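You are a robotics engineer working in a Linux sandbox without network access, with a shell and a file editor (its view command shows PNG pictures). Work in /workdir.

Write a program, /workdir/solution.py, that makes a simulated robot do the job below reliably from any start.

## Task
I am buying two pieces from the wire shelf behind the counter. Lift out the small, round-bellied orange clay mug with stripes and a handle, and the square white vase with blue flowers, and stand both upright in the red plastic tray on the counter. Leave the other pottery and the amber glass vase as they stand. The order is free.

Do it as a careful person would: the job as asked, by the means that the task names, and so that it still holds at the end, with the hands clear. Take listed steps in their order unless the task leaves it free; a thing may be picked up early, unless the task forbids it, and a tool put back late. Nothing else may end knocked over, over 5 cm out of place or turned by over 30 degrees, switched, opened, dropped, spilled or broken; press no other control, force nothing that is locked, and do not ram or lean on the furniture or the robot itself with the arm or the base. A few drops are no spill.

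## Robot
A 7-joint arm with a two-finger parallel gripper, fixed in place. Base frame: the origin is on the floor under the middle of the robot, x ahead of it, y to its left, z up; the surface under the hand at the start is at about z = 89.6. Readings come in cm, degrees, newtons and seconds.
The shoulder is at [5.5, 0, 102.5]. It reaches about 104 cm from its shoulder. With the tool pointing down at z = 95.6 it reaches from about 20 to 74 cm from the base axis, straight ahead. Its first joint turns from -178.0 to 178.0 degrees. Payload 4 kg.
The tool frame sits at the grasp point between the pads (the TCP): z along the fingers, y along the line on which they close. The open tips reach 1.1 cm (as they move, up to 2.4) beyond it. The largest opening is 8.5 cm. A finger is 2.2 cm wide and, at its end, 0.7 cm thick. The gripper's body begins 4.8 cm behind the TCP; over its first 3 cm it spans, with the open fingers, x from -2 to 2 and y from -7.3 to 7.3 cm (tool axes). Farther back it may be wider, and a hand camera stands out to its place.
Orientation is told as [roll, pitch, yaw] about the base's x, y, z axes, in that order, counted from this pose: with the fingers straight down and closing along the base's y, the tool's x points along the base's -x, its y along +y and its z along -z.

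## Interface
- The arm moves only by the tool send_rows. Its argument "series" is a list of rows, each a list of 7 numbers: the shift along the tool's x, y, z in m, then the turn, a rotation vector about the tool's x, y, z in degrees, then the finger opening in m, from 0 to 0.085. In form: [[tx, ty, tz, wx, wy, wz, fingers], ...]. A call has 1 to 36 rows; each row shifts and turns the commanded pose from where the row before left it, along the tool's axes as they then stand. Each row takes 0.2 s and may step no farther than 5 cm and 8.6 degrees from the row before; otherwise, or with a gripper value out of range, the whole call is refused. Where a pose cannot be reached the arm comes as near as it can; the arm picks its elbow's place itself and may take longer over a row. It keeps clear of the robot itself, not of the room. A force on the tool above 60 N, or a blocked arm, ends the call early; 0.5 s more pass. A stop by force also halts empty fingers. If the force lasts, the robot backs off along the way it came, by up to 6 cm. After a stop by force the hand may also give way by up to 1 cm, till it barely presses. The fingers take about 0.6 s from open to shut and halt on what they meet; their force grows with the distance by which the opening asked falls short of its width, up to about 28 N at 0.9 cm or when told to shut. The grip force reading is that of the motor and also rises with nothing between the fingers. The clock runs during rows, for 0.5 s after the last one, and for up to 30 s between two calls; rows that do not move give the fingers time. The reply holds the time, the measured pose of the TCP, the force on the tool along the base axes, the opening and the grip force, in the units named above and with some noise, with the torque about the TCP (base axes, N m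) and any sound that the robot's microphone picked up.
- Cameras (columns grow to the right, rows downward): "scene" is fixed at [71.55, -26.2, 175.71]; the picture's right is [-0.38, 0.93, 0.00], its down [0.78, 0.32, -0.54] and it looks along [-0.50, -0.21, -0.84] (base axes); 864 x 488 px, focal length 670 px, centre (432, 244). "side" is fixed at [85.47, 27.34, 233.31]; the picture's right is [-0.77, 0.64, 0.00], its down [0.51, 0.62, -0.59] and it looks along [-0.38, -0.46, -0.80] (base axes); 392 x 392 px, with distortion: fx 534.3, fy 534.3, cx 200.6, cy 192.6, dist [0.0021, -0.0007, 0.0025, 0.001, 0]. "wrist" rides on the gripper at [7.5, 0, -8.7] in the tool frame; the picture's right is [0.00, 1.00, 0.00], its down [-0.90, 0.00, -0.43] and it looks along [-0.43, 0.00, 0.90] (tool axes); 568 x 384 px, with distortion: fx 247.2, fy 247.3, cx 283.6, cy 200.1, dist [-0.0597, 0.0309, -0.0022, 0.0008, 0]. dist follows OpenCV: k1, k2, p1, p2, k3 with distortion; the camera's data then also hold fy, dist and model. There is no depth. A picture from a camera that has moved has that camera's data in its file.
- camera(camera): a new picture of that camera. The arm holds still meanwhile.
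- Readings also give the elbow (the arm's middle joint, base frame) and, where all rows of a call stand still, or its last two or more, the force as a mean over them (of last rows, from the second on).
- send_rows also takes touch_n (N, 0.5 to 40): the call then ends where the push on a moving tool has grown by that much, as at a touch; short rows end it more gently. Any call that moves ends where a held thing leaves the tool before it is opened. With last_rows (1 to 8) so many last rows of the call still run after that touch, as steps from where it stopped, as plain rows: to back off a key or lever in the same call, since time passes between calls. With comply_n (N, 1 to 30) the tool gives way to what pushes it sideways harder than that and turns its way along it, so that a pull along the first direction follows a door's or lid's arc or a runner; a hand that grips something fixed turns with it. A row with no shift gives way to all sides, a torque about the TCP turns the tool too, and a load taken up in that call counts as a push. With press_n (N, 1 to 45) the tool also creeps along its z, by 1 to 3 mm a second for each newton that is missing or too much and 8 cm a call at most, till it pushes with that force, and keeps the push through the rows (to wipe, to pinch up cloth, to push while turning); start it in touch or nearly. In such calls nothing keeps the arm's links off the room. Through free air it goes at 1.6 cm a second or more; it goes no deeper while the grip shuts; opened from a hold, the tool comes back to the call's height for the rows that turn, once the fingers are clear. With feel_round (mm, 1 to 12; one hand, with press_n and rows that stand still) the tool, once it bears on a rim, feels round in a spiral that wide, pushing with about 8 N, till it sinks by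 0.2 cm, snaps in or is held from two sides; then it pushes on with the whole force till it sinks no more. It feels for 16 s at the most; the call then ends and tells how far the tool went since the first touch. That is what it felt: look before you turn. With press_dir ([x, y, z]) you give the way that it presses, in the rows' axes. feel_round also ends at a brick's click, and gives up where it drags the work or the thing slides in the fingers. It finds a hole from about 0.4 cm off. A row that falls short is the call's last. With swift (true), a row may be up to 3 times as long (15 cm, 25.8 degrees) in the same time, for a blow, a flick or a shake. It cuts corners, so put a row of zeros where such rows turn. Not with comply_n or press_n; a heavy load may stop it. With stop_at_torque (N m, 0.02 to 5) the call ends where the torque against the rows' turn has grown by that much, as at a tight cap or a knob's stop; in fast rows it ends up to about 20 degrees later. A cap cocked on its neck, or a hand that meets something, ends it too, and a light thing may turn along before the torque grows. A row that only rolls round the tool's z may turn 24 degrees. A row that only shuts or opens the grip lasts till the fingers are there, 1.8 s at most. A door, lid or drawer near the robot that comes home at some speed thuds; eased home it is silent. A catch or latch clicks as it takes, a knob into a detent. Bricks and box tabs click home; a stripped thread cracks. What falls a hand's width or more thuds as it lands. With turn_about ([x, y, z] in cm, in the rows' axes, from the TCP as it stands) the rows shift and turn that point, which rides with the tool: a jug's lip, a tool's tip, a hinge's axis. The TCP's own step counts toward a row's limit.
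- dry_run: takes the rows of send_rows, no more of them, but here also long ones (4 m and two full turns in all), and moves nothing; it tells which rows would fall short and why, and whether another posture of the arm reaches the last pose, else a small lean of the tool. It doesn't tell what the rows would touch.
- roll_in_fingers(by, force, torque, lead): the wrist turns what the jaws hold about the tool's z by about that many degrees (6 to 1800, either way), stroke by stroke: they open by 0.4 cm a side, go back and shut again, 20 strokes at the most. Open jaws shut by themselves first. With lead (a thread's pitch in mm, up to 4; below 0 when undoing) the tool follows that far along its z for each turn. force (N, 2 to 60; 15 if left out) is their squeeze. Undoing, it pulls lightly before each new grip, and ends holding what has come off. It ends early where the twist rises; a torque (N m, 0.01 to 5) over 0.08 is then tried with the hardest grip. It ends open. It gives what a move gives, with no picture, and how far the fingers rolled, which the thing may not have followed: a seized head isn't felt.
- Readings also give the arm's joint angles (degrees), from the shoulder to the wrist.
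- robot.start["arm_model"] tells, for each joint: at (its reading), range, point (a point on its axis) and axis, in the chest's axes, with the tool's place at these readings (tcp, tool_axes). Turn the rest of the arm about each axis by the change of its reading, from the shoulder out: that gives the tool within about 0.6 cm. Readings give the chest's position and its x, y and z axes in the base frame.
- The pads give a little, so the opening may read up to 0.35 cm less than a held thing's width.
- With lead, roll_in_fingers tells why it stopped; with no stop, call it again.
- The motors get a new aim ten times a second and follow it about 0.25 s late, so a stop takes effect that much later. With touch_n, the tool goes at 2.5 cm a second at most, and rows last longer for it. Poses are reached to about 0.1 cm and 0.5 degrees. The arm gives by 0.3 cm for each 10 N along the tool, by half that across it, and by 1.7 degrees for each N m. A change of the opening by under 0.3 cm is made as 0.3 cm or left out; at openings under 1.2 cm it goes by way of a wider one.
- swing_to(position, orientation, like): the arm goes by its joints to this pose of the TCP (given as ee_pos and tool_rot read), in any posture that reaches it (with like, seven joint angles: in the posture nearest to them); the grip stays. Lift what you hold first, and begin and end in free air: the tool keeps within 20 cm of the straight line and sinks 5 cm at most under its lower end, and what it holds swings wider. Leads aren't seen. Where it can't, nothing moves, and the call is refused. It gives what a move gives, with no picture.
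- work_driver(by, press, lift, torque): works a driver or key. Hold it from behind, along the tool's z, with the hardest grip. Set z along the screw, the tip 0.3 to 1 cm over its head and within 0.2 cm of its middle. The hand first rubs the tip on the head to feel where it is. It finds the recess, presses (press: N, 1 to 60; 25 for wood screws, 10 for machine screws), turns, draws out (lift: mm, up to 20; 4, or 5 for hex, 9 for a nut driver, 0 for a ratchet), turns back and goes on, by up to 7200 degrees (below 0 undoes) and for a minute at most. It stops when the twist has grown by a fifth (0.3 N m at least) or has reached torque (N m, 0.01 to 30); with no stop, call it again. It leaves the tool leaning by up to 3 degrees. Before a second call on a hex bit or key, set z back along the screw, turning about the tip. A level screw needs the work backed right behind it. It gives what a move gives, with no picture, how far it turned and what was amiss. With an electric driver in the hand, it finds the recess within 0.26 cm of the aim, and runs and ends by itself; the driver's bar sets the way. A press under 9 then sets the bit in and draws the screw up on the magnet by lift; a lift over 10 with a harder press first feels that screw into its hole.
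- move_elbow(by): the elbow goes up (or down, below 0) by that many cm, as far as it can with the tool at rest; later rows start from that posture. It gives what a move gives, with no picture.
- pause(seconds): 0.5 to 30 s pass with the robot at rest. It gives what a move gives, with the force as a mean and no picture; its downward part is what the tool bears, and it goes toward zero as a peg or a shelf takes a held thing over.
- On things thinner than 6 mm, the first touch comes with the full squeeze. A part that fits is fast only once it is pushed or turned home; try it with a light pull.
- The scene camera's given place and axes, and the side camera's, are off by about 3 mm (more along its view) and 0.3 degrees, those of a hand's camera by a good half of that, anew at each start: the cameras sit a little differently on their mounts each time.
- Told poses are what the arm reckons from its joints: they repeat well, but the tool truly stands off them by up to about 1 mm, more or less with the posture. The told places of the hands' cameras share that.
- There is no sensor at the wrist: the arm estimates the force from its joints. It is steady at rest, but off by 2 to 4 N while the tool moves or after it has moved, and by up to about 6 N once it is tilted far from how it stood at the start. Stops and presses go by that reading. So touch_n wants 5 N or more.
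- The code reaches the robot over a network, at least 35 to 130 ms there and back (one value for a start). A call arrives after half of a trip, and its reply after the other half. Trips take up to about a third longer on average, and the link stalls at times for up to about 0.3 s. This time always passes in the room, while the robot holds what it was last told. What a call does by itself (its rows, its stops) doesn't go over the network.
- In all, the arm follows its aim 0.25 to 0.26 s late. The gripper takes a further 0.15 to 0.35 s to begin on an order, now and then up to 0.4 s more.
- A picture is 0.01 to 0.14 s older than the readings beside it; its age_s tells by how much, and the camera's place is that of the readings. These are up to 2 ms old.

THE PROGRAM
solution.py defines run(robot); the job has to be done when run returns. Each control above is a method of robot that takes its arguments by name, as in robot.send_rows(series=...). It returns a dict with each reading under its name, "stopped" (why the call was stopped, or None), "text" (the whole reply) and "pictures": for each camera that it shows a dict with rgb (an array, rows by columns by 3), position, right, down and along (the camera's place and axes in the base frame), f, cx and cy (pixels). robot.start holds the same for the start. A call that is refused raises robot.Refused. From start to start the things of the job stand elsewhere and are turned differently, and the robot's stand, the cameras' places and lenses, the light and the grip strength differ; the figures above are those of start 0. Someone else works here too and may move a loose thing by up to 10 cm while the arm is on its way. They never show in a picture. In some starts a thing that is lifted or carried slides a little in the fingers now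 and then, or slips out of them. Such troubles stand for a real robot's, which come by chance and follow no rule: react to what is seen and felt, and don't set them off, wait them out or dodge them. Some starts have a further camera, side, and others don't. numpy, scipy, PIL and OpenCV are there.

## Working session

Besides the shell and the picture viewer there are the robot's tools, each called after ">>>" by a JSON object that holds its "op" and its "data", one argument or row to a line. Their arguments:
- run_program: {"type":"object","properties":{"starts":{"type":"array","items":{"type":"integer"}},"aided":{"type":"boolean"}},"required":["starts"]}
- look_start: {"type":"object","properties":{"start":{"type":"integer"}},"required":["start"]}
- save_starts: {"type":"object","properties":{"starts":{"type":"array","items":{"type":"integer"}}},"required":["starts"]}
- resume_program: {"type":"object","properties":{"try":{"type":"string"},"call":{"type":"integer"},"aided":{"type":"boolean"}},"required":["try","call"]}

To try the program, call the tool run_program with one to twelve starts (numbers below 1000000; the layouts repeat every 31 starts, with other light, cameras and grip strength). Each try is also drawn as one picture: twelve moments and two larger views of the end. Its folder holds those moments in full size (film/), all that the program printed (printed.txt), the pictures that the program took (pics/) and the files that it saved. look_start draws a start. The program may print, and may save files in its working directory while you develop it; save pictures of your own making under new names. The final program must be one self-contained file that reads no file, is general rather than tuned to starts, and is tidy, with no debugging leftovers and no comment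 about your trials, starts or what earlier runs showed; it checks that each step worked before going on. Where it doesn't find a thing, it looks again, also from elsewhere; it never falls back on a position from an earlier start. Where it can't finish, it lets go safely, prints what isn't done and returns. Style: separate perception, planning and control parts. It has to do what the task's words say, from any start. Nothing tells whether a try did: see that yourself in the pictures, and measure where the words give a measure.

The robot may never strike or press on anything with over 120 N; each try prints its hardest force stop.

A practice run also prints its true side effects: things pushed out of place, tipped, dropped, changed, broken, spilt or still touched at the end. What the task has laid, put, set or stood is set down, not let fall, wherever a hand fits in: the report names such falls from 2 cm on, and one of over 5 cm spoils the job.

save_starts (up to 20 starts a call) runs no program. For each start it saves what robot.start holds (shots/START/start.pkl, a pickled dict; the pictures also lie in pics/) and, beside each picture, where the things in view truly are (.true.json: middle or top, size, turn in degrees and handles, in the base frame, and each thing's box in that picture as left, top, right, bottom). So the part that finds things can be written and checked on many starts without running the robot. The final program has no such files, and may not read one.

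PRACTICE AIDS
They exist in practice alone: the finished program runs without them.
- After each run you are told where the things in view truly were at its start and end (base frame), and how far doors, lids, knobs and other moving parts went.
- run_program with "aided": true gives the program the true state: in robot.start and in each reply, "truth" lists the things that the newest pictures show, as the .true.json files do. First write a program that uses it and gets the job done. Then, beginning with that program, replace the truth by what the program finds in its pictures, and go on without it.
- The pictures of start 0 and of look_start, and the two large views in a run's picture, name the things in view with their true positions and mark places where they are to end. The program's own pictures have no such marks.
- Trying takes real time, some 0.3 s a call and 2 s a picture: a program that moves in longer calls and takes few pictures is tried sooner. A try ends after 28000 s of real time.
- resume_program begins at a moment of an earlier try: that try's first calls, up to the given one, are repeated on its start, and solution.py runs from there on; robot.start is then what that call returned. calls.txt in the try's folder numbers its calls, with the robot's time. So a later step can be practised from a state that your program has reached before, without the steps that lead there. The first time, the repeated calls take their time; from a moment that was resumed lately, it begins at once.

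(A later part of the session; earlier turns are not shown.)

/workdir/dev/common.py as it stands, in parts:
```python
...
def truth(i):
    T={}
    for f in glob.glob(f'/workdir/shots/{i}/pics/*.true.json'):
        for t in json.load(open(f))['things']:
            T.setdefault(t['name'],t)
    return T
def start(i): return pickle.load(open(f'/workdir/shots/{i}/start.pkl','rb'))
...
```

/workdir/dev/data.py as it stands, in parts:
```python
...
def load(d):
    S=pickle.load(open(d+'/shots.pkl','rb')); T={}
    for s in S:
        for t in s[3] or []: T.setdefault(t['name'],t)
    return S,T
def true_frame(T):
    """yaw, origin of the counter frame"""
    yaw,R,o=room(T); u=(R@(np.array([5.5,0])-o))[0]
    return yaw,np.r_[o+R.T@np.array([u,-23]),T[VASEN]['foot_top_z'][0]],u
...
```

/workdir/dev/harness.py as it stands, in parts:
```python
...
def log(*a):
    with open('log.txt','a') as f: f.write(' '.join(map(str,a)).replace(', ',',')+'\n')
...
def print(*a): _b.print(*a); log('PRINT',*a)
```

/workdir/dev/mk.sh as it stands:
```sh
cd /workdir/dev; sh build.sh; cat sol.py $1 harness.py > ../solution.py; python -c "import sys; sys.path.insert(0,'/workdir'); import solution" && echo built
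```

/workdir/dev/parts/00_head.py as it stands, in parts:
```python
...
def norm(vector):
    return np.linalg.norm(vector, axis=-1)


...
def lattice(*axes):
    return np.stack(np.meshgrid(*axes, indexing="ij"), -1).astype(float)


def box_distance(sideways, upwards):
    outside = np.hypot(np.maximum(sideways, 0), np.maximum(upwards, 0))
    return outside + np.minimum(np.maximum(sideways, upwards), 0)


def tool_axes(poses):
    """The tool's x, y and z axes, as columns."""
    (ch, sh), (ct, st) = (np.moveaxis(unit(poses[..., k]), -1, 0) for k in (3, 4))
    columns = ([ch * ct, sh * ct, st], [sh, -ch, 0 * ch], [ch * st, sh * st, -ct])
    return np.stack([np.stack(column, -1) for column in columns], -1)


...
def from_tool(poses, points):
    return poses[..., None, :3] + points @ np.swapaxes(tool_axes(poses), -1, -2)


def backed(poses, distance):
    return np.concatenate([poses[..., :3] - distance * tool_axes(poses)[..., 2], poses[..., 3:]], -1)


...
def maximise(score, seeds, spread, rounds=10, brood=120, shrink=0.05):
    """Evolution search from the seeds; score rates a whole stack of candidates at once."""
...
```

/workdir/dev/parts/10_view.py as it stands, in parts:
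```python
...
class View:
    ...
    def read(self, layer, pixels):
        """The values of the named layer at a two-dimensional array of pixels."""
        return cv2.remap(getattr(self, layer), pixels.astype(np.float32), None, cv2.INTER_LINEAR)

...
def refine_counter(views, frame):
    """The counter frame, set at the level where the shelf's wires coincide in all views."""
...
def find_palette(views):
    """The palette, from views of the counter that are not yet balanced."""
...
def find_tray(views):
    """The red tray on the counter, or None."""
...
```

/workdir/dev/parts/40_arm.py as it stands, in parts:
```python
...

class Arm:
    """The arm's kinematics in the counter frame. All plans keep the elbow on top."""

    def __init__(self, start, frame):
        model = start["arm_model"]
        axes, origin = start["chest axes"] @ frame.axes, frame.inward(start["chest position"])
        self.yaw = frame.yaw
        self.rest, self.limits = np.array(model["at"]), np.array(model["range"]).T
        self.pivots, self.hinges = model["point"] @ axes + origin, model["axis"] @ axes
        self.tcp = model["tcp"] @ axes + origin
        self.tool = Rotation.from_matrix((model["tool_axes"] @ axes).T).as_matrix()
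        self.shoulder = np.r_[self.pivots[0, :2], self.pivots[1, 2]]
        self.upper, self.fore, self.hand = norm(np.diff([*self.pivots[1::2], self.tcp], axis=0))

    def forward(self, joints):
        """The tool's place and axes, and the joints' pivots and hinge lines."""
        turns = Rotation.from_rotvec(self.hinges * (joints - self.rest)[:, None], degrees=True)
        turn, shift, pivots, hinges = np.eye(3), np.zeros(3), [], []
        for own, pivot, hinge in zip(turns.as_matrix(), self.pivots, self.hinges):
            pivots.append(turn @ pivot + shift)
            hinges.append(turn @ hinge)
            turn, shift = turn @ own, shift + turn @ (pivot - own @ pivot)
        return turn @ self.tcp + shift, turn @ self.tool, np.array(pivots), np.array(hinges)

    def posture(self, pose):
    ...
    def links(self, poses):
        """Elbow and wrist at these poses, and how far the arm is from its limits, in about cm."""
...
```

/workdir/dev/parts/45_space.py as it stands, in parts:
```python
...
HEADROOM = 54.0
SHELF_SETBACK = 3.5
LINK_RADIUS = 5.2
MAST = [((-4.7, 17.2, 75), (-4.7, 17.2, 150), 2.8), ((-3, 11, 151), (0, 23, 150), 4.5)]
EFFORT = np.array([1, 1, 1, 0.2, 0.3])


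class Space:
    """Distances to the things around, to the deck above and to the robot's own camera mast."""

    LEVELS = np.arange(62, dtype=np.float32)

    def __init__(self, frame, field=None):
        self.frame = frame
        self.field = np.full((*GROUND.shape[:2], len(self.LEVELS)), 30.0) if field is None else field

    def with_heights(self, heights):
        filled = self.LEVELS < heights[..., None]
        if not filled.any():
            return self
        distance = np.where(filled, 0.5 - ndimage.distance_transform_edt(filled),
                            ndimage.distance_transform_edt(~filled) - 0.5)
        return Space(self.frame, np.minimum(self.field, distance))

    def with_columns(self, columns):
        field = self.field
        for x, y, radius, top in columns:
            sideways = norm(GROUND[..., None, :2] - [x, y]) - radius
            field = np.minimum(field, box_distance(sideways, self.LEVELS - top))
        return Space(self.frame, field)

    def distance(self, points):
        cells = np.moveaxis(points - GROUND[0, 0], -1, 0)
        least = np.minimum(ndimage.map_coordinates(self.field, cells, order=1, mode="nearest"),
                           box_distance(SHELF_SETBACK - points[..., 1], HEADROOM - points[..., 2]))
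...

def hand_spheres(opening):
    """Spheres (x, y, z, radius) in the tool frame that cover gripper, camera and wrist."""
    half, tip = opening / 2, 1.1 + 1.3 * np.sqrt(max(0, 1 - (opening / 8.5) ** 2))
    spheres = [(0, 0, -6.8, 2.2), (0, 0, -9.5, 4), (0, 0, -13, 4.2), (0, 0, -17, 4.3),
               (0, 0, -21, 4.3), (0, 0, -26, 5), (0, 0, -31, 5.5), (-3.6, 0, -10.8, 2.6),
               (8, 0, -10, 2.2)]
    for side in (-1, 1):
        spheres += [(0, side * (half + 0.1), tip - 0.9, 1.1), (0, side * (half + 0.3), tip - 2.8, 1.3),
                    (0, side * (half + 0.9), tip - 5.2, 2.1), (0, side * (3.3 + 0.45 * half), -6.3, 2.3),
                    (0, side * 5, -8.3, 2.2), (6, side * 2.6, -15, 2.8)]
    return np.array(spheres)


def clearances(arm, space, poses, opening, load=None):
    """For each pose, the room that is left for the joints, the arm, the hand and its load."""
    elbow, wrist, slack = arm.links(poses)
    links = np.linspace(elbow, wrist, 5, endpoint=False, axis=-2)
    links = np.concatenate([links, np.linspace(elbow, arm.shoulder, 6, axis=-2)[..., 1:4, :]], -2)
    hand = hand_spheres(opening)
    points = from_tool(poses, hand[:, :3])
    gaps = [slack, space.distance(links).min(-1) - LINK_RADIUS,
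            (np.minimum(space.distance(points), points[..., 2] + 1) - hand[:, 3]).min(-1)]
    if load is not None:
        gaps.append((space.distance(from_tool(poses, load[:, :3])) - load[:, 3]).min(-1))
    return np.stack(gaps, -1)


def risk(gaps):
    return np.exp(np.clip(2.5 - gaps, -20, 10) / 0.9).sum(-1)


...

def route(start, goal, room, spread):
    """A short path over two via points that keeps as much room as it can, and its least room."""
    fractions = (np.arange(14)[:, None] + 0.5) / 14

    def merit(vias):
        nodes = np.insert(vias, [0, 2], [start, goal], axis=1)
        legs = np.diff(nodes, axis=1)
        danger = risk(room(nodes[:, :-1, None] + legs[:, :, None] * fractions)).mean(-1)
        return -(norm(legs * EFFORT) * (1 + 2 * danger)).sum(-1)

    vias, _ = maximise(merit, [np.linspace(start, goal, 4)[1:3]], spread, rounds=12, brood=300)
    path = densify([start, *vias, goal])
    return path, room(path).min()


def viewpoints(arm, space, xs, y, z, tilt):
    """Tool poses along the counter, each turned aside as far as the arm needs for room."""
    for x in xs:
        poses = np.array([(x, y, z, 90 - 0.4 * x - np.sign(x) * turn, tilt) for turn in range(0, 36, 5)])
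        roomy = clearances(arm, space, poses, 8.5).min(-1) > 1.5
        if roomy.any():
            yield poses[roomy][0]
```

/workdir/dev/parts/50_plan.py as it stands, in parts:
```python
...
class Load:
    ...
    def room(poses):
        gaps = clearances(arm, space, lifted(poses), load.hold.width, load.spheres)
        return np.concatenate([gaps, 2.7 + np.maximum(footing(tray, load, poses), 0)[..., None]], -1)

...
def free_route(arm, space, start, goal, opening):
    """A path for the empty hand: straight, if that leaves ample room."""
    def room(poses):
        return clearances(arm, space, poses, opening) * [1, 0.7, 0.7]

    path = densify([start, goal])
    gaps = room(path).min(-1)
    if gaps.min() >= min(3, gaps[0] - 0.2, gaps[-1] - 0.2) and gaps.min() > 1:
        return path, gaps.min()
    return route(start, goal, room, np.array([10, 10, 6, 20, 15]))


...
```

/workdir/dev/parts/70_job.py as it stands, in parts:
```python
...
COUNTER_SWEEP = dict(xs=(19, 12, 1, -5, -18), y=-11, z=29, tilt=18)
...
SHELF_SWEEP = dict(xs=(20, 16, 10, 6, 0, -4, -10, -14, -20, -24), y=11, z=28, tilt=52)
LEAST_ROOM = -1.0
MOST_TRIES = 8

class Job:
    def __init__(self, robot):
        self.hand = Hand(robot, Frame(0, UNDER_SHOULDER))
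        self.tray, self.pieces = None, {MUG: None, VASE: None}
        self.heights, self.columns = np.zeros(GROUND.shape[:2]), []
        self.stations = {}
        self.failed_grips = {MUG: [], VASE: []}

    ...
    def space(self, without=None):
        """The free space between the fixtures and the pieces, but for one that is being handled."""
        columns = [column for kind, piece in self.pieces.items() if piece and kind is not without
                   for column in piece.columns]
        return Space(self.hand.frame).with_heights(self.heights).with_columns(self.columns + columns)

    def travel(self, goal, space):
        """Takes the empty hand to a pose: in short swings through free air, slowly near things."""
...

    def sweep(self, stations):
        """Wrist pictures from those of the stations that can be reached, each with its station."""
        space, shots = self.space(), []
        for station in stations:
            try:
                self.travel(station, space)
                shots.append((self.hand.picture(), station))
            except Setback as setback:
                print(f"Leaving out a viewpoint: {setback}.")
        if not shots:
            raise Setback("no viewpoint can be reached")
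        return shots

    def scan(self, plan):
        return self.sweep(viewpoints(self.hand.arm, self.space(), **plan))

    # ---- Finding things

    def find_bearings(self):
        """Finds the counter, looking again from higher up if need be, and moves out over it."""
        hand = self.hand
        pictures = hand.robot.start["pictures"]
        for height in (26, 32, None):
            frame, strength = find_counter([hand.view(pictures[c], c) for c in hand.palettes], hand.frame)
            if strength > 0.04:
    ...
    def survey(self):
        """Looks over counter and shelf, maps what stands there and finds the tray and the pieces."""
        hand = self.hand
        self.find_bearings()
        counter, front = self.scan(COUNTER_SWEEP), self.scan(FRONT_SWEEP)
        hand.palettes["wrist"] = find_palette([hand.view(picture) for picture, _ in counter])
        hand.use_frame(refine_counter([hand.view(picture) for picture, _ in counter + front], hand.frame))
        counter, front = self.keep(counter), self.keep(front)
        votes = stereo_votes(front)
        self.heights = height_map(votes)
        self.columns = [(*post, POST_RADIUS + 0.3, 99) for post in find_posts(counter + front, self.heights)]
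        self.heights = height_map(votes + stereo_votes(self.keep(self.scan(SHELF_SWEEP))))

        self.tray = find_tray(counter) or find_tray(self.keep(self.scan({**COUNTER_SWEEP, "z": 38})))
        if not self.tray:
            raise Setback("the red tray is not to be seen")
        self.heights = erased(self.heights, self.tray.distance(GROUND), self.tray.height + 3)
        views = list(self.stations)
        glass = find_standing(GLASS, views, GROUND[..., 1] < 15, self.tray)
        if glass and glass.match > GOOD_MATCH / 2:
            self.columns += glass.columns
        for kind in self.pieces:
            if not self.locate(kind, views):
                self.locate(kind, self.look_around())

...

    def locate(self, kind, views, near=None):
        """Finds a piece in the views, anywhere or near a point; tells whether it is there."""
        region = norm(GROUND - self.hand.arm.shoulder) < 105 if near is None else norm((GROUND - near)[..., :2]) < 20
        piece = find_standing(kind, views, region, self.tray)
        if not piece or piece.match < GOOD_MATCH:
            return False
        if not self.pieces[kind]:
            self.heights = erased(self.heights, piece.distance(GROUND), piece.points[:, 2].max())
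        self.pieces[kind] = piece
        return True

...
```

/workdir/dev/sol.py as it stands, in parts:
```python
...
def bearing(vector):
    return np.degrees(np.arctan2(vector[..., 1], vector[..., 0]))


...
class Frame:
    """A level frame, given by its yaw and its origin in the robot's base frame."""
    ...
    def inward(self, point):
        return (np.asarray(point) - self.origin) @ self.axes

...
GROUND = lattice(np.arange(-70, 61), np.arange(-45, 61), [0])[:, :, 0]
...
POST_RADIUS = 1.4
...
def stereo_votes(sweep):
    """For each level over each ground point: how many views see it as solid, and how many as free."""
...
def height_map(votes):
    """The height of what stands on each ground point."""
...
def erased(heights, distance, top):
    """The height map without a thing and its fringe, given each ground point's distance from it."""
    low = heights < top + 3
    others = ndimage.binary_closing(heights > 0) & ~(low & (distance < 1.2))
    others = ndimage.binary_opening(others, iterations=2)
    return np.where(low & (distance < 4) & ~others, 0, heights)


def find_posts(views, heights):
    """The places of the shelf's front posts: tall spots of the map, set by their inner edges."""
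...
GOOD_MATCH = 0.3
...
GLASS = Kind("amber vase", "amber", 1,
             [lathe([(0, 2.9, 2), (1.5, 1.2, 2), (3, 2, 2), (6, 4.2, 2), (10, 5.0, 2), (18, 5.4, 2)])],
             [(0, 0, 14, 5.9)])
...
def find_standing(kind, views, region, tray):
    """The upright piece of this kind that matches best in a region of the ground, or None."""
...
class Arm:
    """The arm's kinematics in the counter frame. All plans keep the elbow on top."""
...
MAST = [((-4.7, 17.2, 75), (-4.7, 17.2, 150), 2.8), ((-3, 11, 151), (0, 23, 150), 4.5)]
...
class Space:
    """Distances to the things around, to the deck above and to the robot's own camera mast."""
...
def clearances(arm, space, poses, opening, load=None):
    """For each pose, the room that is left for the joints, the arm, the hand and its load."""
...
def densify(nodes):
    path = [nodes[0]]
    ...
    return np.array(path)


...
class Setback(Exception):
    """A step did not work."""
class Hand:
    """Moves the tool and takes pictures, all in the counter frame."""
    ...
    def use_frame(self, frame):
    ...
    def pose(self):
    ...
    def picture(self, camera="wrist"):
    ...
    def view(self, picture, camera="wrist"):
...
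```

```bash
cd /workdir/dev; head -12 ../runs/012_start1/log.txt | cut -c1-260 | sed 's/mug.*//'; python - <<'E'
from data import *
from sol import *
s=start(1); T={**truth(32),**truth(1)}; yaw,o,u=true_frame(T); f=Frame(yaw,o); arm=Arm(s,f)
p=densify([np.array([-25.8,-18.2,28.0,218.8,0.0]),np.array([19.0,-11.0,29.0,82.4,18.0])])[::4]
print(np.c_[p,clearances(arm,Space(f),p,8.5)].round(1)); print(arm.shoulder,[f.inward(x).round(1) for x in MAST[1][:2]])
class R: pass
for i in list(range(20)):
    s=start(i); T={**truth(i+31),**truth(i)}
    try: yaw,o,u=true_frame(T)
    except: continue
    r=R(); r.start=s; h=Hand(r,Frame(yaw,o)); p=h.pose; q=p.copy(); q[1]=min(q[1],-14); q[2]=28
    print(i,yaw,p.round(),'mast',round(float(bearing(h.frame.inward(MAST[0][0])-h.arm.shoulder))),clearances(h.arm,Space(h.frame),np.array([p,q]),8.5).round(1).tolist())
E
```

```text
1 find_bearings/move/<genexpr>/_call t 2.4 [-25.8,-18.2,28.0,218.8,0.0] F [-0.1,0.3,-1.2] w 8.51 0.0 q [82,10,-17,72,3,98,82]   
  > route path107->[19.0,-11.0,29.0,82.4,18.0] -3.06 (0.7s)
2 travel/move/<genexpr>/_call t 6.5 [-22.2,-11.5,25.2,202.6,31.4] F [-1.2,-3.8,-1.9] w 8.51 0.0 q [56,13,-8,81,-29,92,101]   
3 sweep/travel/swing/_call t 8.8 [-18.3,-4.4,22.0,185.5,64.9] F [-0.1,-1.9,-2.0] w 8.51 0.0 q [37,25,-3,96,-59,90,124]   
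4 sweep/travel/swing/_call REFUSED it found no way there; nothing moved
5 swing/move/<genexpr>/_call t 11.2 [-14.5,2.8,19.0,168.2,98.4] F [-1.4,-2.3,-0.6] w 8.51 0.1 q [26,46,-7,107,-84,96,152]   
6 sweep/travel/swing/_call t 12.7 [-9.9,1.6,17.4,170.8,77.3] F [-2.1,-2.4,-1.1] w 8.51 0.0 q [26,36,-1,100,-70,91,138]   
7 sweep/travel/swing/_call t 14.9 [-5.1,-1.8,16.2,178.9,40.4] F [-2.0,0.4,-1.5] w 8.51 0.1 q [34,23,3,89,-39,85,118]   
8 sweep/travel/swing/_call t 16.8 [2.1,-5.0,18.9,158.6,24.1] F [-3.6,-1.7,-3.0] w 8.51 0.1 q [30,10,0,93,-25,78,95]   
9 sweep/travel/swing/_call t 19.2 [10.6,-8.0,24.0,120.4,21.1] F [-1.0,0.1,-1.4] w 8.51 0.1 q [27,1,5,93,-19,76,63]   
10 sweep/travel/swing/_call t 21.7 [19.1,-11.0,29.0,82.5,18.1] F [-1.5,-0.8,-2.1] w 8.51 0.0 q [24,-1,7,85,-8,80,28]   
11 pic 0 wrist
[[-2.580e+01 -1.820e+01  2.800e+01  2.188e+02  0.000e+00  4.500e+00
  -3.900e+00  5.300e+00]
 [-2.250e+01 -1.770e+01  2.810e+01  2.087e+02  1.300e+00  4.700e+00
  -2.400e+00  4.800e+00]
 [-1.920e+01 -1.710e+01  2.810e+01  1.986e+02  2.700e+00  4.900e+00
  -2.000e-01  5.200e+00]
 [-1.580e+01 -1.660e+01  2.820e+01  1.885e+02  4.000e+00  5.200e+00
   2.100e+00  6.400e+00]
 [-1.250e+01 -1.610e+01  2.830e+01  1.784e+02  5.300e+00  5.400e+00
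   3.900e+00  8.300e+00]
 [-9.200e+00 -1.550e+01  2.840e+01  1.683e+02  6.700e+00  5.700e+00
   4.600e+00  1.050e+01]
 [-5.900e+00 -1.500e+01  2.840e+01  1.582e+02  8.000e+00  6.000e+00
   5.100e+00  1.290e+01]
 [-2.600e+00 -1.450e+01  2.850e+01  1.481e+02  9.300e+00  6.300e+00
   5.500e+00  1.420e+01]
 [ 7.000e-01 -1.390e+01  2.860e+01  1.380e+02  1.070e+01  6.700e+00
   5.900e+00  1.370e+01]
 [ 4.100e+00 -1.340e+01  2.870e+01  1.279e+02  1.200e+01  7.200e+00
   6.000e+00  1.340e+01]
 [ 7.400e+00 -1.290e+01  2.870e+01  1.178e+02  1.330e+01  7.800e+00
   5.700e+00  1.320e+01]
 [ 1.070e+01 -1.230e+01  2.880e+01  1.077e+02  1.470e+01  8.500e+00
   5.500e+00  1.320e+01]
 [ 1.400e+01 -1.180e+01  2.890e+01  9.760e+01  1.600e+01  9.300e+00
   5.500e+00  1.330e+01]
 [ 1.730e+01 -1.130e+01  2.900e+01  8.750e+01  1.730e+01  1.000e+01
   5.600e+00  1.330e+01]]
[  0.38309777 -45.5857767   12.28      ] [array([-13.6, -43. ,  60.8]), array([-19. , -31.8,  59.8])]
0 177.0 [ -0. -11.  21.   3.   0.] mast -55 [[9.5, 10.7, 8.9], [5.2, 8.1, 12.0]]
1 -40.0 [-26. -19.  23. 220.   0.] mast 162 [[7.5, -2.6, 5.8], [4.5, -4.5, 4.8]]
2 -41.0 [-19. -13.  27. 221.   0.] mast 163 [[5.1, 0.2, 7.1], [4.3, -0.5, 6.0]]
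3 -51.0 [-27. -22.  27. 231.   0.] mast 173 [[5.5, -1.6, 6.0], [4.8, -1.8, 5.9]]
4 -48.0 [ -9. -13.  28. 228.   0.] mast 170 [[4.7, 5.3, 10.6], [5.0, 5.1, 12.0]]
5 -49.0 [-24. -15.  24. 229.   0.] mast 171 [[6.6, 0.4, 7.3], [4.4, -0.3, 6.8]]
6 -49.0 [ 22. -10.  20. 229.  -0.] mast 171 [[-4.6, 11.2, 7.8], [-5.4, 8.8, 12.0]]
7 -50.0 [  4.  -6.  26. 230.   0.] mast 172 [[0.9, 9.6, 3.5], [0.6, 6.1, 12.0]]
8 -41.0 [-13. -10.  24. 221.   0.] mast 163 [[8.0, 4.1, 8.0], [5.5, 2.7, 6.4]]
9 -40.0 [-26. -22.  25. 220.   0.] mast 162 [[6.1, -3.4, 5.2], [4.2, -4.4, 4.8]]
10 -41.0 [-34. -26.  23. 221.   0.] mast 163 [[8.0, -3.5, 6.9], [4.8, -5.1, 5.6]]
11 -43.0 [ -6. -10.  26. 223.   0.] mast 165 [[5.6, 5.4, 7.5], [5.2, 4.8, 11.1]]
12 -46.0 [  7.  -8.  26. 226.  -0.] mast 168 [[0.9, 9.6, 6.3], [0.6, 6.9, 12.0]]
13 -44.0 [ 16.  -5.  26. 224.  -0.] mast 166 [[-1.4, 8.6, 2.6], [-2.7, 6.2, 12.0]]
14 -40.0 [-23. -16.  27. 220.   0.] mast 162 [[4.8, -2.7, 5.4], [4.4, -2.8, 5.4]]
15 -43.0 [-15.  -4.  23. 223.   0.] mast 165 [[7.8, 5.0, 2.3], [5.3, 2.3, 6.8]]
16 -43.0 [ 19. -11.  21. 223.   0.] mast 165 [[-2.6, 8.7, 9.6], [-3.0, 7.5, 12.0]]
18 -40.0 [ 16. -18.  31. 220.   0.] mast 162 [[-1.6, 6.3, 16.0], [-1.6, 6.1, 16.0]]
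19 -84.0 [ -1. -18.  25. 264.   0.] mast -154 [[-4.6, 6.0, 15.8], [-4.6, 6.2, 15.8]]
```

```bash
cd /workdir/dev; cat > ed.py <<'E'
def sub(path,*pairs):
    path='/workdir/dev/parts/'+path; s=open(path).read()
    for old,new in pairs:
        if isinstance(old,tuple):
            a=s.index(old[0]); b=s.index(old[1],a+1) if old[1] else len(s); s=s[:a]+new+s[b:]
        else:
            assert s.count(old)==1,(s.count(old),old); s=s.replace(old,new)
    open(path,'w').write(s)
E
python - <<'E'
from ed import sub
sub('45_space.py',
(('MAST = ','EFFORT'),''),
(('class Space:','def hand_spheres'),'''class Space:
    """Distances to a height map, to columns of (x, y, radius, top), and to the deck above."""

    def __init__(self, heights, columns):
        levels = np.arange(62, dtype=np.float32)
        filled = levels < heights[..., None]
        filled[0, -1] = True
        self.field = np.where(filled, 0.5 - ndimage.distance_transform_edt(filled),
                              ndimage.distance_transform_edt(~filled) - 0.5)
        for x, y, radius, top in columns:
            sideways = norm(GROUND[..., None, :2] - [x, y]) - radius
            self.field = np.minimum(self.field, box_distance(sideways, levels - top))

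    def distance(self, points):
        cells = np.moveaxis(points - GROUND[0, 0], -1, 0)
        return np.minimum(ndimage.map_coordinates(self.field, cells, order=1, mode="nearest"),
                          box_distance(SHELF_SETBACK - points[..., 1], HEADROOM - points[..., 2]))


'''),
(('def clearances','def risk'),'''def clearances(arm, space, poses, opening, load=None):
    """For each pose, the room that is left within the robot, round the arm, the hand and its load."""
    elbow, wrist, slack = arm.links(poses)
    forearm = np.linspace(elbow, wrist, 5, endpoint=False, axis=-2)
    hand = hand_spheres(opening)
    points = from_tool(poses, hand[:, :3])
    gaps = [np.minimum(slack, 1 + (arm.mast_distance(forearm).min(-1) - LINK_RADIUS) / 2),
            space.distance(forearm).min(-1) - LINK_RADIUS,
            (np.minimum(space.distance(points), points[..., 2] + 1) - hand[:, 3]).min(-1)]
    if load is not None:
        gaps.append((space.distance(from_tool(poses, load[:, :3])) - load[:, 3]).min(-1))
    return np.stack(gaps, -1)


'''),
(('def route',None),'''def route(start, goal, room, spread):
    """A short path over two via points that keeps as much room as it can, and its least room."""
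    marks = np.sin(np.linspace(0, np.pi / 2, 17)) ** 2
    fractions = (marks[:-1, None] + marks[1:, None]) / 2

    def merit(vias):
        nodes = np.insert(vias, [0, 2], [start, goal], axis=1)
        legs = np.diff(nodes, axis=1)
        danger = risk(room(nodes[:, :-1, None] + legs[:, :, None] * fractions)) @ np.diff(marks)
        return -(norm(legs * EFFORT) * (1 + 2 * danger)).sum(-1)

    vias, _ = maximise(merit, [np.linspace(start, goal, 4)[1:3]], spread, rounds=14, brood=300)
    path = densify([start, *vias, goal])
    return path, room(path).min()


def viewpoints_along(arm, space, xs, y, z, tilt):
    """Tool poses along the counter, each turned aside as far as the arm needs for room."""
    for x in xs:
        poses = np.array([(x, y, z, 90 - 0.4 * x - np.sign(x) * turn, tilt) for turn in range(0, 36, 5)])
        roomy = clearances(arm, space, poses, 8.5).min(-1) > 1.7
        if roomy.any():
            yield poses[roomy][0]


def viewpoints_round(arm, space, point, count=4):
    """Tool poses that show a point well and from sides as different as the room allows."""
    turn, slope, distance, squint = lattice(np.arange(-90, 91, 15), (8, 20, 32, 44), (31, 37, 43),
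                                            (0, -20, 20)).reshape(-1, 4).T
    heading = bearing(point - arm.shoulder) + turn
    eyes = backed(np.c_[np.tile(point, (len(turn), 1)), heading, slope], distance[:, None])
    poses = eyes + np.c_[np.zeros((len(turn), 3)), squint, 0 * turn + 10]
    poses[:, :3] -= tool_axes(poses) @ WRIST_CAMERA
    gaps = clearances(arm, space, poses, 8.5) * [1.3, 0.6, 0.6]
    sight = space.distance(np.linspace(point, eyes[:, :3], 15)[3:]).min(0)
    cost = risk(np.c_[gaps, sight / 2]) + (turn / 100) ** 2 + (squint / 50) ** 2 + distance / 15
    chosen = []
    for _ in range(count):
        chosen.append(cost.argmin())
        cost += 5 * np.exp(-norm(eyes[:, :2] - eyes[chosen[-1], :2]) / 8)
    return sorted(poses[chosen], key=lambda pose: pose[3])


'''),
('LINK_RADIUS = 5.2\n','LINK_RADIUS = 5.2\nWRIST_CAMERA = np.array([7.5, 0, -8.7])\n'))
sub('40_arm.py',
('class Arm:','''MAST = [((-4.7, 17.2, 75), (-4.7, 17.2, 150), 2.8), ((-3, 11, 151), (0, 23, 150), 4.5)]


class Arm:'''),
('''axis=0))

    def forward''','''axis=0))
        self.mast = [(frame.inward(foot), frame.inward(tip), radius) for foot, tip, radius in MAST]

    def mast_distance(self, points):
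        """How far points are from the camera mast on the robot's own stand."""
        least = np.inf
        for foot, tip, radius in self.mast:
            along = np.clip((points - foot) @ (tip - foot) / norm(tip - foot) ** 2, 0, 1)
            least = np.minimum(least, norm(points - foot - along[..., None] * (tip - foot)) - radius)
        return least

    def forward'''))
sub('50_plan.py',
(('    gaps = room(path).min(-1)\n','    return route(start, goal, room, np.array([10'),'''    gaps = room(path)
    if (gaps.min(0) > np.minimum(gaps[[0, -1]].min(0) - 0.2, (1, 2.5, 2.5))).all():
        return path, gaps.min()
'''))
sub('70_job.py',
('''        self.heights, self.columns = np.zeros(GROUND.shape[:2]), []
        self.stations = {}
''','''        self.heights, self.columns = np.where(GROUND[..., 1] > SHELF_SETBACK, HEADROOM, UNSEEN_HEIGHT), []
'''),
('LEAST_ROOM = -1.0\n','UNSEEN_HEIGHT = 20.0\nLEAST_ROOM = -1.0\n'),
('Space(self.hand.frame).with_heights(self.heights).with_columns(self.columns + columns)','Space(self.heights, self.columns + columns)'),
(('    def sweep','    # ---- Finding'),'''    def sweep(self, stations):
        """Wrist pictures from those of the tool poses that can be reached, begun at the nearer end."""
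        hand, space, pictures, stations = self.hand, self.space(), [], list(stations)
        efforts = [norm((station - hand.pose) * EFFORT) for station in stations]
        for station in stations if efforts[:1] <= efforts[-1:] else stations[::-1]:
            try:
                self.travel(station, space)
                pictures.append(hand.picture())
            except Setback as setback:
                print(f"Leaving out a viewpoint: {setback}.")
        if not pictures:
            raise Setback("no viewpoint can be reached")
        return pictures

    def scan(self, plan):
        return self.sweep(viewpoints_along(self.hand.arm, self.space(), **plan))

    def views(self, pictures):
        return [self.hand.view(picture) for picture in pictures]

'''),
(('        hand.palettes["wrist"] = ','    def locate'),'''        hand.palettes["wrist"] = find_palette(self.views(counter))
        hand.use_frame(refine_counter(self.views(counter + front), hand.frame))
        counter, front = self.views(counter), self.views(front)
        self.tray = find_tray(counter) or find_tray(self.views(self.scan({**COUNTER_SWEEP, "z": 38})))
        if not self.tray:
            raise Setback("the red tray is not to be seen")

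        votes = stereo_votes(front)
        self.heights = height_map(votes)
        self.columns = [(*post, POST_RADIUS + 0.3, 99) for post in find_posts(counter + front, self.heights)]
        glass = find_standing(GLASS, counter + front, GROUND[..., 1] < 15, self.tray)
        if glass and glass.match > GOOD_MATCH / 3:
            self.columns += glass.columns
        shelf = self.views(self.scan(SHELF_SWEEP))
        self.heights = erased(height_map(votes + stereo_votes(shelf)), self.tray.distance(GROUND),
                              self.tray.height + 3)
        for kind in self.pieces:
            if not self.locate(kind, counter + front + shelf):
                self.locate(kind, self.look_everywhere())

    def look_at(self, point):
        return self.views(self.sweep(viewpoints_round(self.hand.arm, self.space(), point)))

    def look_everywhere(self):
        return self.views([picture for plan in SEARCH_SWEEPS for picture in self.scan(plan)])

'''),
('UNSEEN_HEIGHT = 20.0\n','SEARCH_SWEEPS = [dict(xs=(-36, -22, -8, 6, 20), y=y, z=31, tilt=tilt) for y, tilt in ((-17, 15), (-2, 35), (14, 55))]\nUNSEEN_HEIGHT = 20.0\n'))
E
sh mk.sh
cat > ev.py <<'E'
"""summary of runs: routes, moves that were stopped, matches"""
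import sys,glob,re
for f in sorted(glob.glob(f'/workdir/runs/{sys.argv[1]}*/log.txt')):
    L=open(f).read().split('\n'); out=[]
    for i,l in enumerate(L):
        l=re.sub(r' \([\d.]+s\)','',l)
        if '> find_standing' in l or '> find_fallen' in l: out.append(l.split()[2][0]+l.split()[-1][2:] if 'None' not in l else 'None')
        elif '> fit' in l: out.append(l.split()[-1][2:])
        elif '> choose_grip' in l: out.append('\n   grip'+l.split('Hold')[1])
        elif '> route' in l and float(l.split()[-1])<.5: out.append('ROUTE'+l.split()[-1])
        elif '> slide' in l:
            v=eval(l.split()[2]); m=float(l.split()[3])
            if m<.45 or max(abs(v[0]),abs(v[1]))>.5: out.append('slide'+l.split('slide')[1])
        elif 'REFUSED' in l: out.append('REFUSED'+l.split()[0])
        elif 'stopped' in l and 'lower' not in l and 'held thing' not in l or 'out of reach' in l: out.append('STOP'+l.split()[0])
        elif l.startswith('PRINT') and 'stands in' not in l: out.append('<'+l[6:60]+'>')
        elif 'Error' in l: out.append(l)
    print(f.split('/')[-2],' '.join(out))
E
```

```text
built
```

>>> {"op": "run_program", "data": {
  "starts": [1,14,2,19],
  "aided": true
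}}

```text
start 1: the program ran to its end; ended at 288 s after 183 calls; force stops 0; side effects: none; picture: runs/013_start1/film.png
truly, at the start (base frame, cm): striped clay mug middle [21.8, 56.5, 94.4], turned 127.0 degrees; red tray top [21.0, 17.7, 90.6], turned 162.0 degrees; square flowered vase middle [45.3, 67.0, 98.6], turned -24.0 degrees; amber glass vase middle [8.5, 50.8, 99.0], turned -40.0 degrees; plastic serving tray middle [21.0, 17.7, 91.9], turned 162.0 degrees
truly, at the end (base frame, cm): striped clay mug middle [13.7, 19.6, 94.8], turned -167.0 degrees; red tray top [21.0, 17.7, 90.6], turned 162.0 degrees; square flowered vase middle [27.7, 15.6, 99.0], turned -24.0 degrees; plastic serving tray middle [21.0, 17.7, 91.9], turned 162.0 degrees; amber glass vase middle [8.5, 50.8, 99.0], turned -40.0 degrees; sugar bowl lid middle [49.7, 52.8, 99.6], turned -40.0 degrees; sugar bowl middle [49.7, 52.8, 94.4], turned -40.0 degrees
The striped mug: it slipped out of the fingers. Looking again.
Leaving out a viewpoint: the arm was held up.
Leaving out a viewpoint: the arm was held up.
Leaving out a viewpoint: the arm was held up.
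The striped mug stands in the tray.
The flowered vase stands in the tray.

start 14: the program crashed; ended at 350 s after 209 calls; force stops 0; side effects: square vase tipped; square vase was dropped, not set down; square flowered vase was let fall 8 cm into its place; picture: runs/013_start14/film.png
truly, at the start (base frame, cm): striped clay mug middle [16.1, 60.9, 94.7], turned -38.0 degrees; red tray top [24.6, 26.5, 90.9], turned 33.0 degrees; square flowered vase middle [46.2, 65.2, 99.2], turned -24.0 degrees; amber glass vase middle [9.5, 48.9, 99.7], turned -40.0 degrees; plastic serving tray middle [24.6, 26.5, 92.2], turned 33.0 degrees
truly, at the end (base frame, cm): striped clay mug middle [19.0, 22.0, 95.1], turned -52.0 degrees; red tray top [24.6, 26.5, 90.9], turned 33.0 degrees; square flowered vase middle [32.7, 54.4, 93.8], turned -22.0 degrees; plastic serving tray middle [24.6, 26.5, 92.2], turned 33.0 degrees; amber glass vase middle [9.5, 48.9, 99.7], turned -40.0 degrees
The striped mug: it is no longer where it was. Looking again.
The striped mug: it is no longer where it was. Looking again.
Leaving out a viewpoint: the arm was held up.
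The flowered vase: it slipped out of the fingers. Looking again.
Traceback (most recent call last):
  File "solution.py", line 1410, in run
    try: _run(r)
         ~~~~^^^
  File "solution.py", line 1374, in run
    job.work()
    ~~~~~~~~^^
  File "solution.py", line 1367, in work
    self.review(kind)
    ~~~~~~~~~~~^^^^^^
  File "solution.py", line 1252, in review
    if not (self.locate(kind, views, expected) or self.locate(kind, self.look_around())):
                                                                    ^^^^^^^^^^^^^^^^
AttributeError: 'Job' object has no attribute 'look_around'

start 2: the program ran to its end; ended at 256 s after 153 calls; force stops 0; side effects: none; picture: runs/013_start2/film.png
truly, at the start (base frame, cm): striped clay mug middle [29.2, 45.7, 95.1], turned -131.0 degrees; red tray top [40.0, 9.7, 91.3], turned 71.0 degrees; square flowered vase middle [56.4, 58.0, 99.3], turned -30.0 degrees; amber glass vase middle [11.5, 46.2, 99.8], turned -41.0 degrees; tureen lid middle [36.0, 70.5, 107.2], turned 4.0 degrees
truly, at the end (base frame, cm): striped clay mug middle [37.8, 2.5, 95.5], turned -104.0 degrees; red tray top [40.0, 9.7, 91.3], turned 71.0 degrees; square flowered vase middle [42.5, 16.4, 99.7], turned 5.0 degrees; amber glass vase middle [11.5, 46.2, 99.8], turned -41.0 degrees; plastic serving tray middle [40.0, 9.7, 92.6], turned 71.0 degrees; sugar bowl lid middle [52.7, 47.2, 100.4], turned -41.0 degrees; sugar bowl middle [52.7, 47.2, 95.2], turned -41.0 degrees
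The striped mug stands in the tray.
The flowered vase stands in the tray.

start 19: the program ran to its end; ended at 330 s after 199 calls; force stops 0; side effects: none; picture: runs/013_start19/film.png
truly, at the start (base frame, cm): striped clay mug middle [62.2, 23.2, 94.0], turned -85.0 degrees; red tray top [44.7, -13.6, 90.2], turned -44.0 degrees; square flowered vase middle [91.3, -8.7, 98.5], turned -55.0 degrees; plastic serving tray middle [44.7, -13.6, 91.6], turned -44.0 degrees; amber glass vase middle [48.1, 28.0, 99.0], turned -84.0 degrees; sugar bowl lid middle [78.8, 0.5, 99.5], turned -84.0 degrees
truly, at the end (base frame, cm): striped clay mug middle [39.4, -9.0, 94.4], turned -100.0 degrees; red tray top [44.7, -13.6, 90.2], turned -44.0 degrees; square flowered vase middle [50.8, -19.0, 99.0], turned -29.0 degrees; amber glass vase middle [48.1, 28.0, 99.0], turned -84.0 degrees; plastic serving tray middle [44.7, -13.6, 91.6], turned -44.0 degrees; sugar bowl lid middle [78.8, 0.5, 99.5], turned -84.0 degrees; sugar bowl middle [78.8, 0.5, 94.1], turned -84.0 degrees
The striped mug: it slipped out of the fingers. Looking again.
The striped mug: it is no longer where it was. Looking again.
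The striped mug stands in the tray.
The flowered vase stands in the tray.
```

```bash
cd /workdir/dev; python ev.py 013
```

```text
013_start1 v.35 m.65 v.66 
   grip [-22.09,8.51,7.68,190.0,15.0] 2.70 .53 .51 .44 <The striped mug: it slipped out of the fingers. Lookin> REFUSED89 STOP90 <Leaving out a viewpoint: the arm was held up.> m.60 
   grip [-12.84,4.25,7.7,155.0,15.0] 2.70 REFUSED92 .44 .46 .43 slide [-0.16,0.58,-0.44] 0.67 REFUSED130 STOP131 <Leaving out a viewpoint: the arm was held up.> m.61 
   grip [-10.82,31.3,16.78,150.0,50.0] 0.68 .49 .66 .59 slide [-0.58,0.45,0.63] 0.79 slide [-0.59,0.5,0.7] 0.78 REFUSED180 STOP181 <Leaving out a viewpoint: the arm was held up.> v.43
013_start14 v.34 m.54 v.67 
   grip [-30.57,9.28,7.71,30.0,-30.0] 0.54 .27 <The striped mug: it is no longer where it was. Looking> m.60 
   grip [-30.64,9.21,7.79,30.0,-35.0] 0.39 .19 <The striped mug: it is no longer where it was. Looking> m.57 
   grip [-30.62,9.18,7.74,190.0,60.0] 0.38 .48 .45 .37 REFUSED142 STOP143 REFUSED144 STOP145 <Leaving out a viewpoint: the arm was held up.> m.64 
   grip [-8.94,31.17,17.53,140.0,45.0] 1.31 .70 .67 .60 slide [-1.06,1.38,-0.24] 0.75 slide [-1.05,1.37,-0.21] 0.75 v.67 
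   grip [-9.6,30.53,17.58,145.0,45.0] 0.43 .57 .62 .57 <The flowered vase: it slipped out of the fingers. Look> v.19 AttributeError: 'Job' object has no attribute 'look_around'
013_start19 v.39 m.66 v.55 
   grip [-17.9,9.27,7.57,30.0,-5.0] 2.70 .60 .59 .51 <The striped mug: it slipped out of the fingers. Lookin> m.58 
   grip [-13.8,8.87,7.65,170.0,15.0] 2.70 .09 <The striped mug: it is no longer where it was. Looking> m.57 
   grip [-7.9,8.32,7.64,40.0,10.0] 2.70 .57 .53 .47 slide [0.01,0.41,0.31] 0.44 slide [-0.05,0.51,-1.15] 0.54 m.64 
   grip [17.32,34.35,17.45,80.0,45.0] 2.70 .78 .72 .56 v.48
013_start2 v.37 m.60 v.57 
   grip [-11.79,7.76,7.57,105.0,10.0] 2.70 .52 .54 .54 m.62 
   grip [0.7,33.4,16.68,90.0,45.0] 1.05 .61 .74 .68 REFUSED142 v.48
```

```bash
cd /workdir; sed -i 's/look_around/look_everywhere/' dev/parts/70_job.py; grep -E '^(8[0-9]|9[0-3]|129|13[01]) ' runs/013_start1/log.txt | grep -v pic | sed 's/ vase\[.*//; s|/<genexpr>||; s|/_call||' | cut -c1-250; echo; grep -B14 -A2 'vase: it slipped' runs/013_start14/log.txt | grep -v pic | sed 's/ mug\[[^v]*//; s|/<genexpr>||; s|/_call||' | cut -c1-250;  grep -E '^(14[1-6]) ' runs/013_start14/log.txt | sed 's/ mug\[.*//; s|/<genexpr>||; s|/_call||'
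```

```text
80 sweep/travel/swing t 134.9 [3.9,-7.3,21.2,166.9,40.7] F [-1.1,1.2,-0.5] w 8.51 0.1 q [15,13,-1,92,-37,91,116]   mug[-13.5,4.4,4.1] y-179 t0
81 sweep/travel/swing t 136.7 [11.6,-12.0,24.1,150.8,54.0] F [-2.2,-0.8,-0.9] w 8.51 0.1 q [-7,12,0,98,-46,99,124]   mug[-13.5,4.4,4.1] y-179 t0
83 sweep/travel/swing t 138.9 [4.4,-12.7,28.5,136.7,42.6] F [-1.7,0.3,-1.2] w 8.51 0.1 q [5,-7,0,102,-42,89,95]   mug[-13.5,4.4,4.1] y-179 t0
84 sweep/travel/swing t 142.3 [-3.5,-13.2,33.5,121.3,30.2] F [-1.1,-0.4,-1.2] w 8.51 0.0 q [39,-16,0,92,-20,82,42]   mug[-13.5,4.4,4.1] y-179 t0
86 sweep/travel/swing t 144.1 [-6.9,-7.7,36.2,121.1,18.0] F [-0.4,0.2,1.0] w 8.51 0.0 q [51,0,-5,68,-8,95,24]   mug[-13.5,4.4,4.1] y-179 t0
88 sweep/travel/swing t 147.0 [-13.3,-16.5,30.1,108.6,35.9] F [-0.4,0.9,-1.1] w 8.51 0.0 q [84,-24,-2,105,10,64,-18]   mug[-13.5,4.4,4.1] y-179 t0
89 sweep/travel/swing REFUSED it found no way there; nothing moved
90 swing/move t 150.0 [-16.2,-20.3,27.4,103.1,44.3] F [-2.1,1.2,0.1] w 8.51 0.0 q [117,-26,-3,117,38,67,-65]   mug[-13.5,4.4,4.1] y-179 t0
91 work/transfer/set_fingers t 152.5 [-16.2,-20.3,27.4,103.1,44.2] F [-2.0,1.2,0.1] w 8.51 0.0 q [117,-26,-3,117,38,67,-64]   mug[-13.5,4.4,4.1] y-179 t0
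92 reach/travel/swing REFUSED it found no way there; nothing moved
93 swing/move t 154.5 [-14.7,-12.9,23.1,119.1,34.7] F [-2.9,0.4,-1.2] w 8.51 0.0 q [132,-26,33,116,29,55,-28]   mug[-13.5,4.4,4.1] y-179 t0
129 sweep/travel/swing t 203.0 [-9.3,-26.5,18.0,113.1,7.1] F [-1.4,0.2,-0.1] w 8.51 0.1 q [78,-19,-2,115,0,77,-5]   mug[-5.5,-24.9,4.5] y-127 t0
130 sweep/travel/swing REFUSED it found no way there; nothing moved
131 swing/move t 207.0 [-13.2,-30.3,19.1,96.9,18.1] F [-1.3,2.8,1.0] w 8.51 0.1 q [134,-25,8,118,20,81,-72]   mug[-5.5,-24.9,4.5] y-127 t0

  > follow_tray tray [-1.6,-11.8,73.4,15.3,8.8,2.6] (0.1s)
  > carry_route path43->[1.1,-5.2,22.4,160.7,44.6] 0.30 (1.0s)
189 carry/move t 318.5 [-9.7,30.6,19.9,144.9,44.5] F [0.0,-1.3,-1.1] w 3.63 23.4 q [43,48,-2,38,-39,73,66]  vase[-10.3,31.0,10.8] y21 t0
  > slide [0.0,-0.03,0.25] 0.92
191 carry/move t 320.7 [-9.3,21.8,20.0,142.7,44.7] F [-0.6,-1.1,-1.3] w 3.63 23.4 q [40,32,-5,68,-41,61,74]  vase[-10.0,22.3,10.8] y19 t0
  > slide [-0.06,0.08,0.18] 0.85
193 carry/move t 322.7 [-7.7,11.8,20.8,145.6,44.8] F [-0.9,-0.5,-1.5] w 3.59 20.8 q [34,20,-6,86,-45,62,84]  vase[-8.4,12.3,11.7] y25 t1
  > slide [-0.13,0.07,0.86] 0.79
195 carry/move t 325.0 [-3.2,3.4,22.5,153.4,44.8] F [0.2,-0.7,2.2] w 3.4 0.8 q [24,14,-6,91,-45,75,97] stopped in row 6: the held thing left the tool; the commanded pose is  vase[-10.4,16.1,4.2] y22 t86
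196 work/transfer/set_fingers t 326.1 [-3.2,3.3,22.5,153.3,44.8] F [0.2,-0.8,2.2] w 5.96 0.0 q [24,14,-6,91,-45,75,97]  vase[-13.1,14.8,3.0] y17 t87
PRINT The flowered vase: it slipped out of the fingers. Looking again.
197 travel/move t 328.4 [6.4,-1.0,28.0,145.0,43.3] F [-0.4,-0.8,1.7] w 5.96 0.1 q [14,10,0,85,-43,87,95]  vase[-13.2,14.8,3.0] y17 t87
198 sweep/travel/swing t 330.0 [16.8,-5.5,33.9,135.7,42.0] F [-1.6,-0.5,1.2] w 5.96 0.0 q [0,11,2,72,-43,100,91]  vase[-13.2,14.8,3.0] y17 t87
141 sweep/travel/swing t 243.3 [-6.4,-18.2,17.6,98.3,13.8] F [0.3,0.6,1.8] w 8.51 0.1 q [66,-16,-2,114,2,68,-10]  
142 sweep/travel/swing REFUSED it found no way there; nothing moved
143 swing/move t 247.9 [-10.9,-25.0,20.1,85.0,24.2] F [0.7,-0.6,0.5] w 8.51 0.1 q [136,-25,12,117,29,83,-82]  
144 sweep/travel/swing REFUSED it found no way there; nothing moved
145 swing/move t 248.7 [-10.9,-24.9,20.1,85.0,24.1] F [0.6,-0.5,0.5] w 8.51 0.1 q [136,-25,12,117,29,83,-82]  
146 work/transfer/set_fingers t 251.8 [-10.9,-24.9,20.1,85.0,24.1] F [0.7,-0.5,0.6] w 6.03 0.0 q [136,-25,12,117,29,83,-82]  
```

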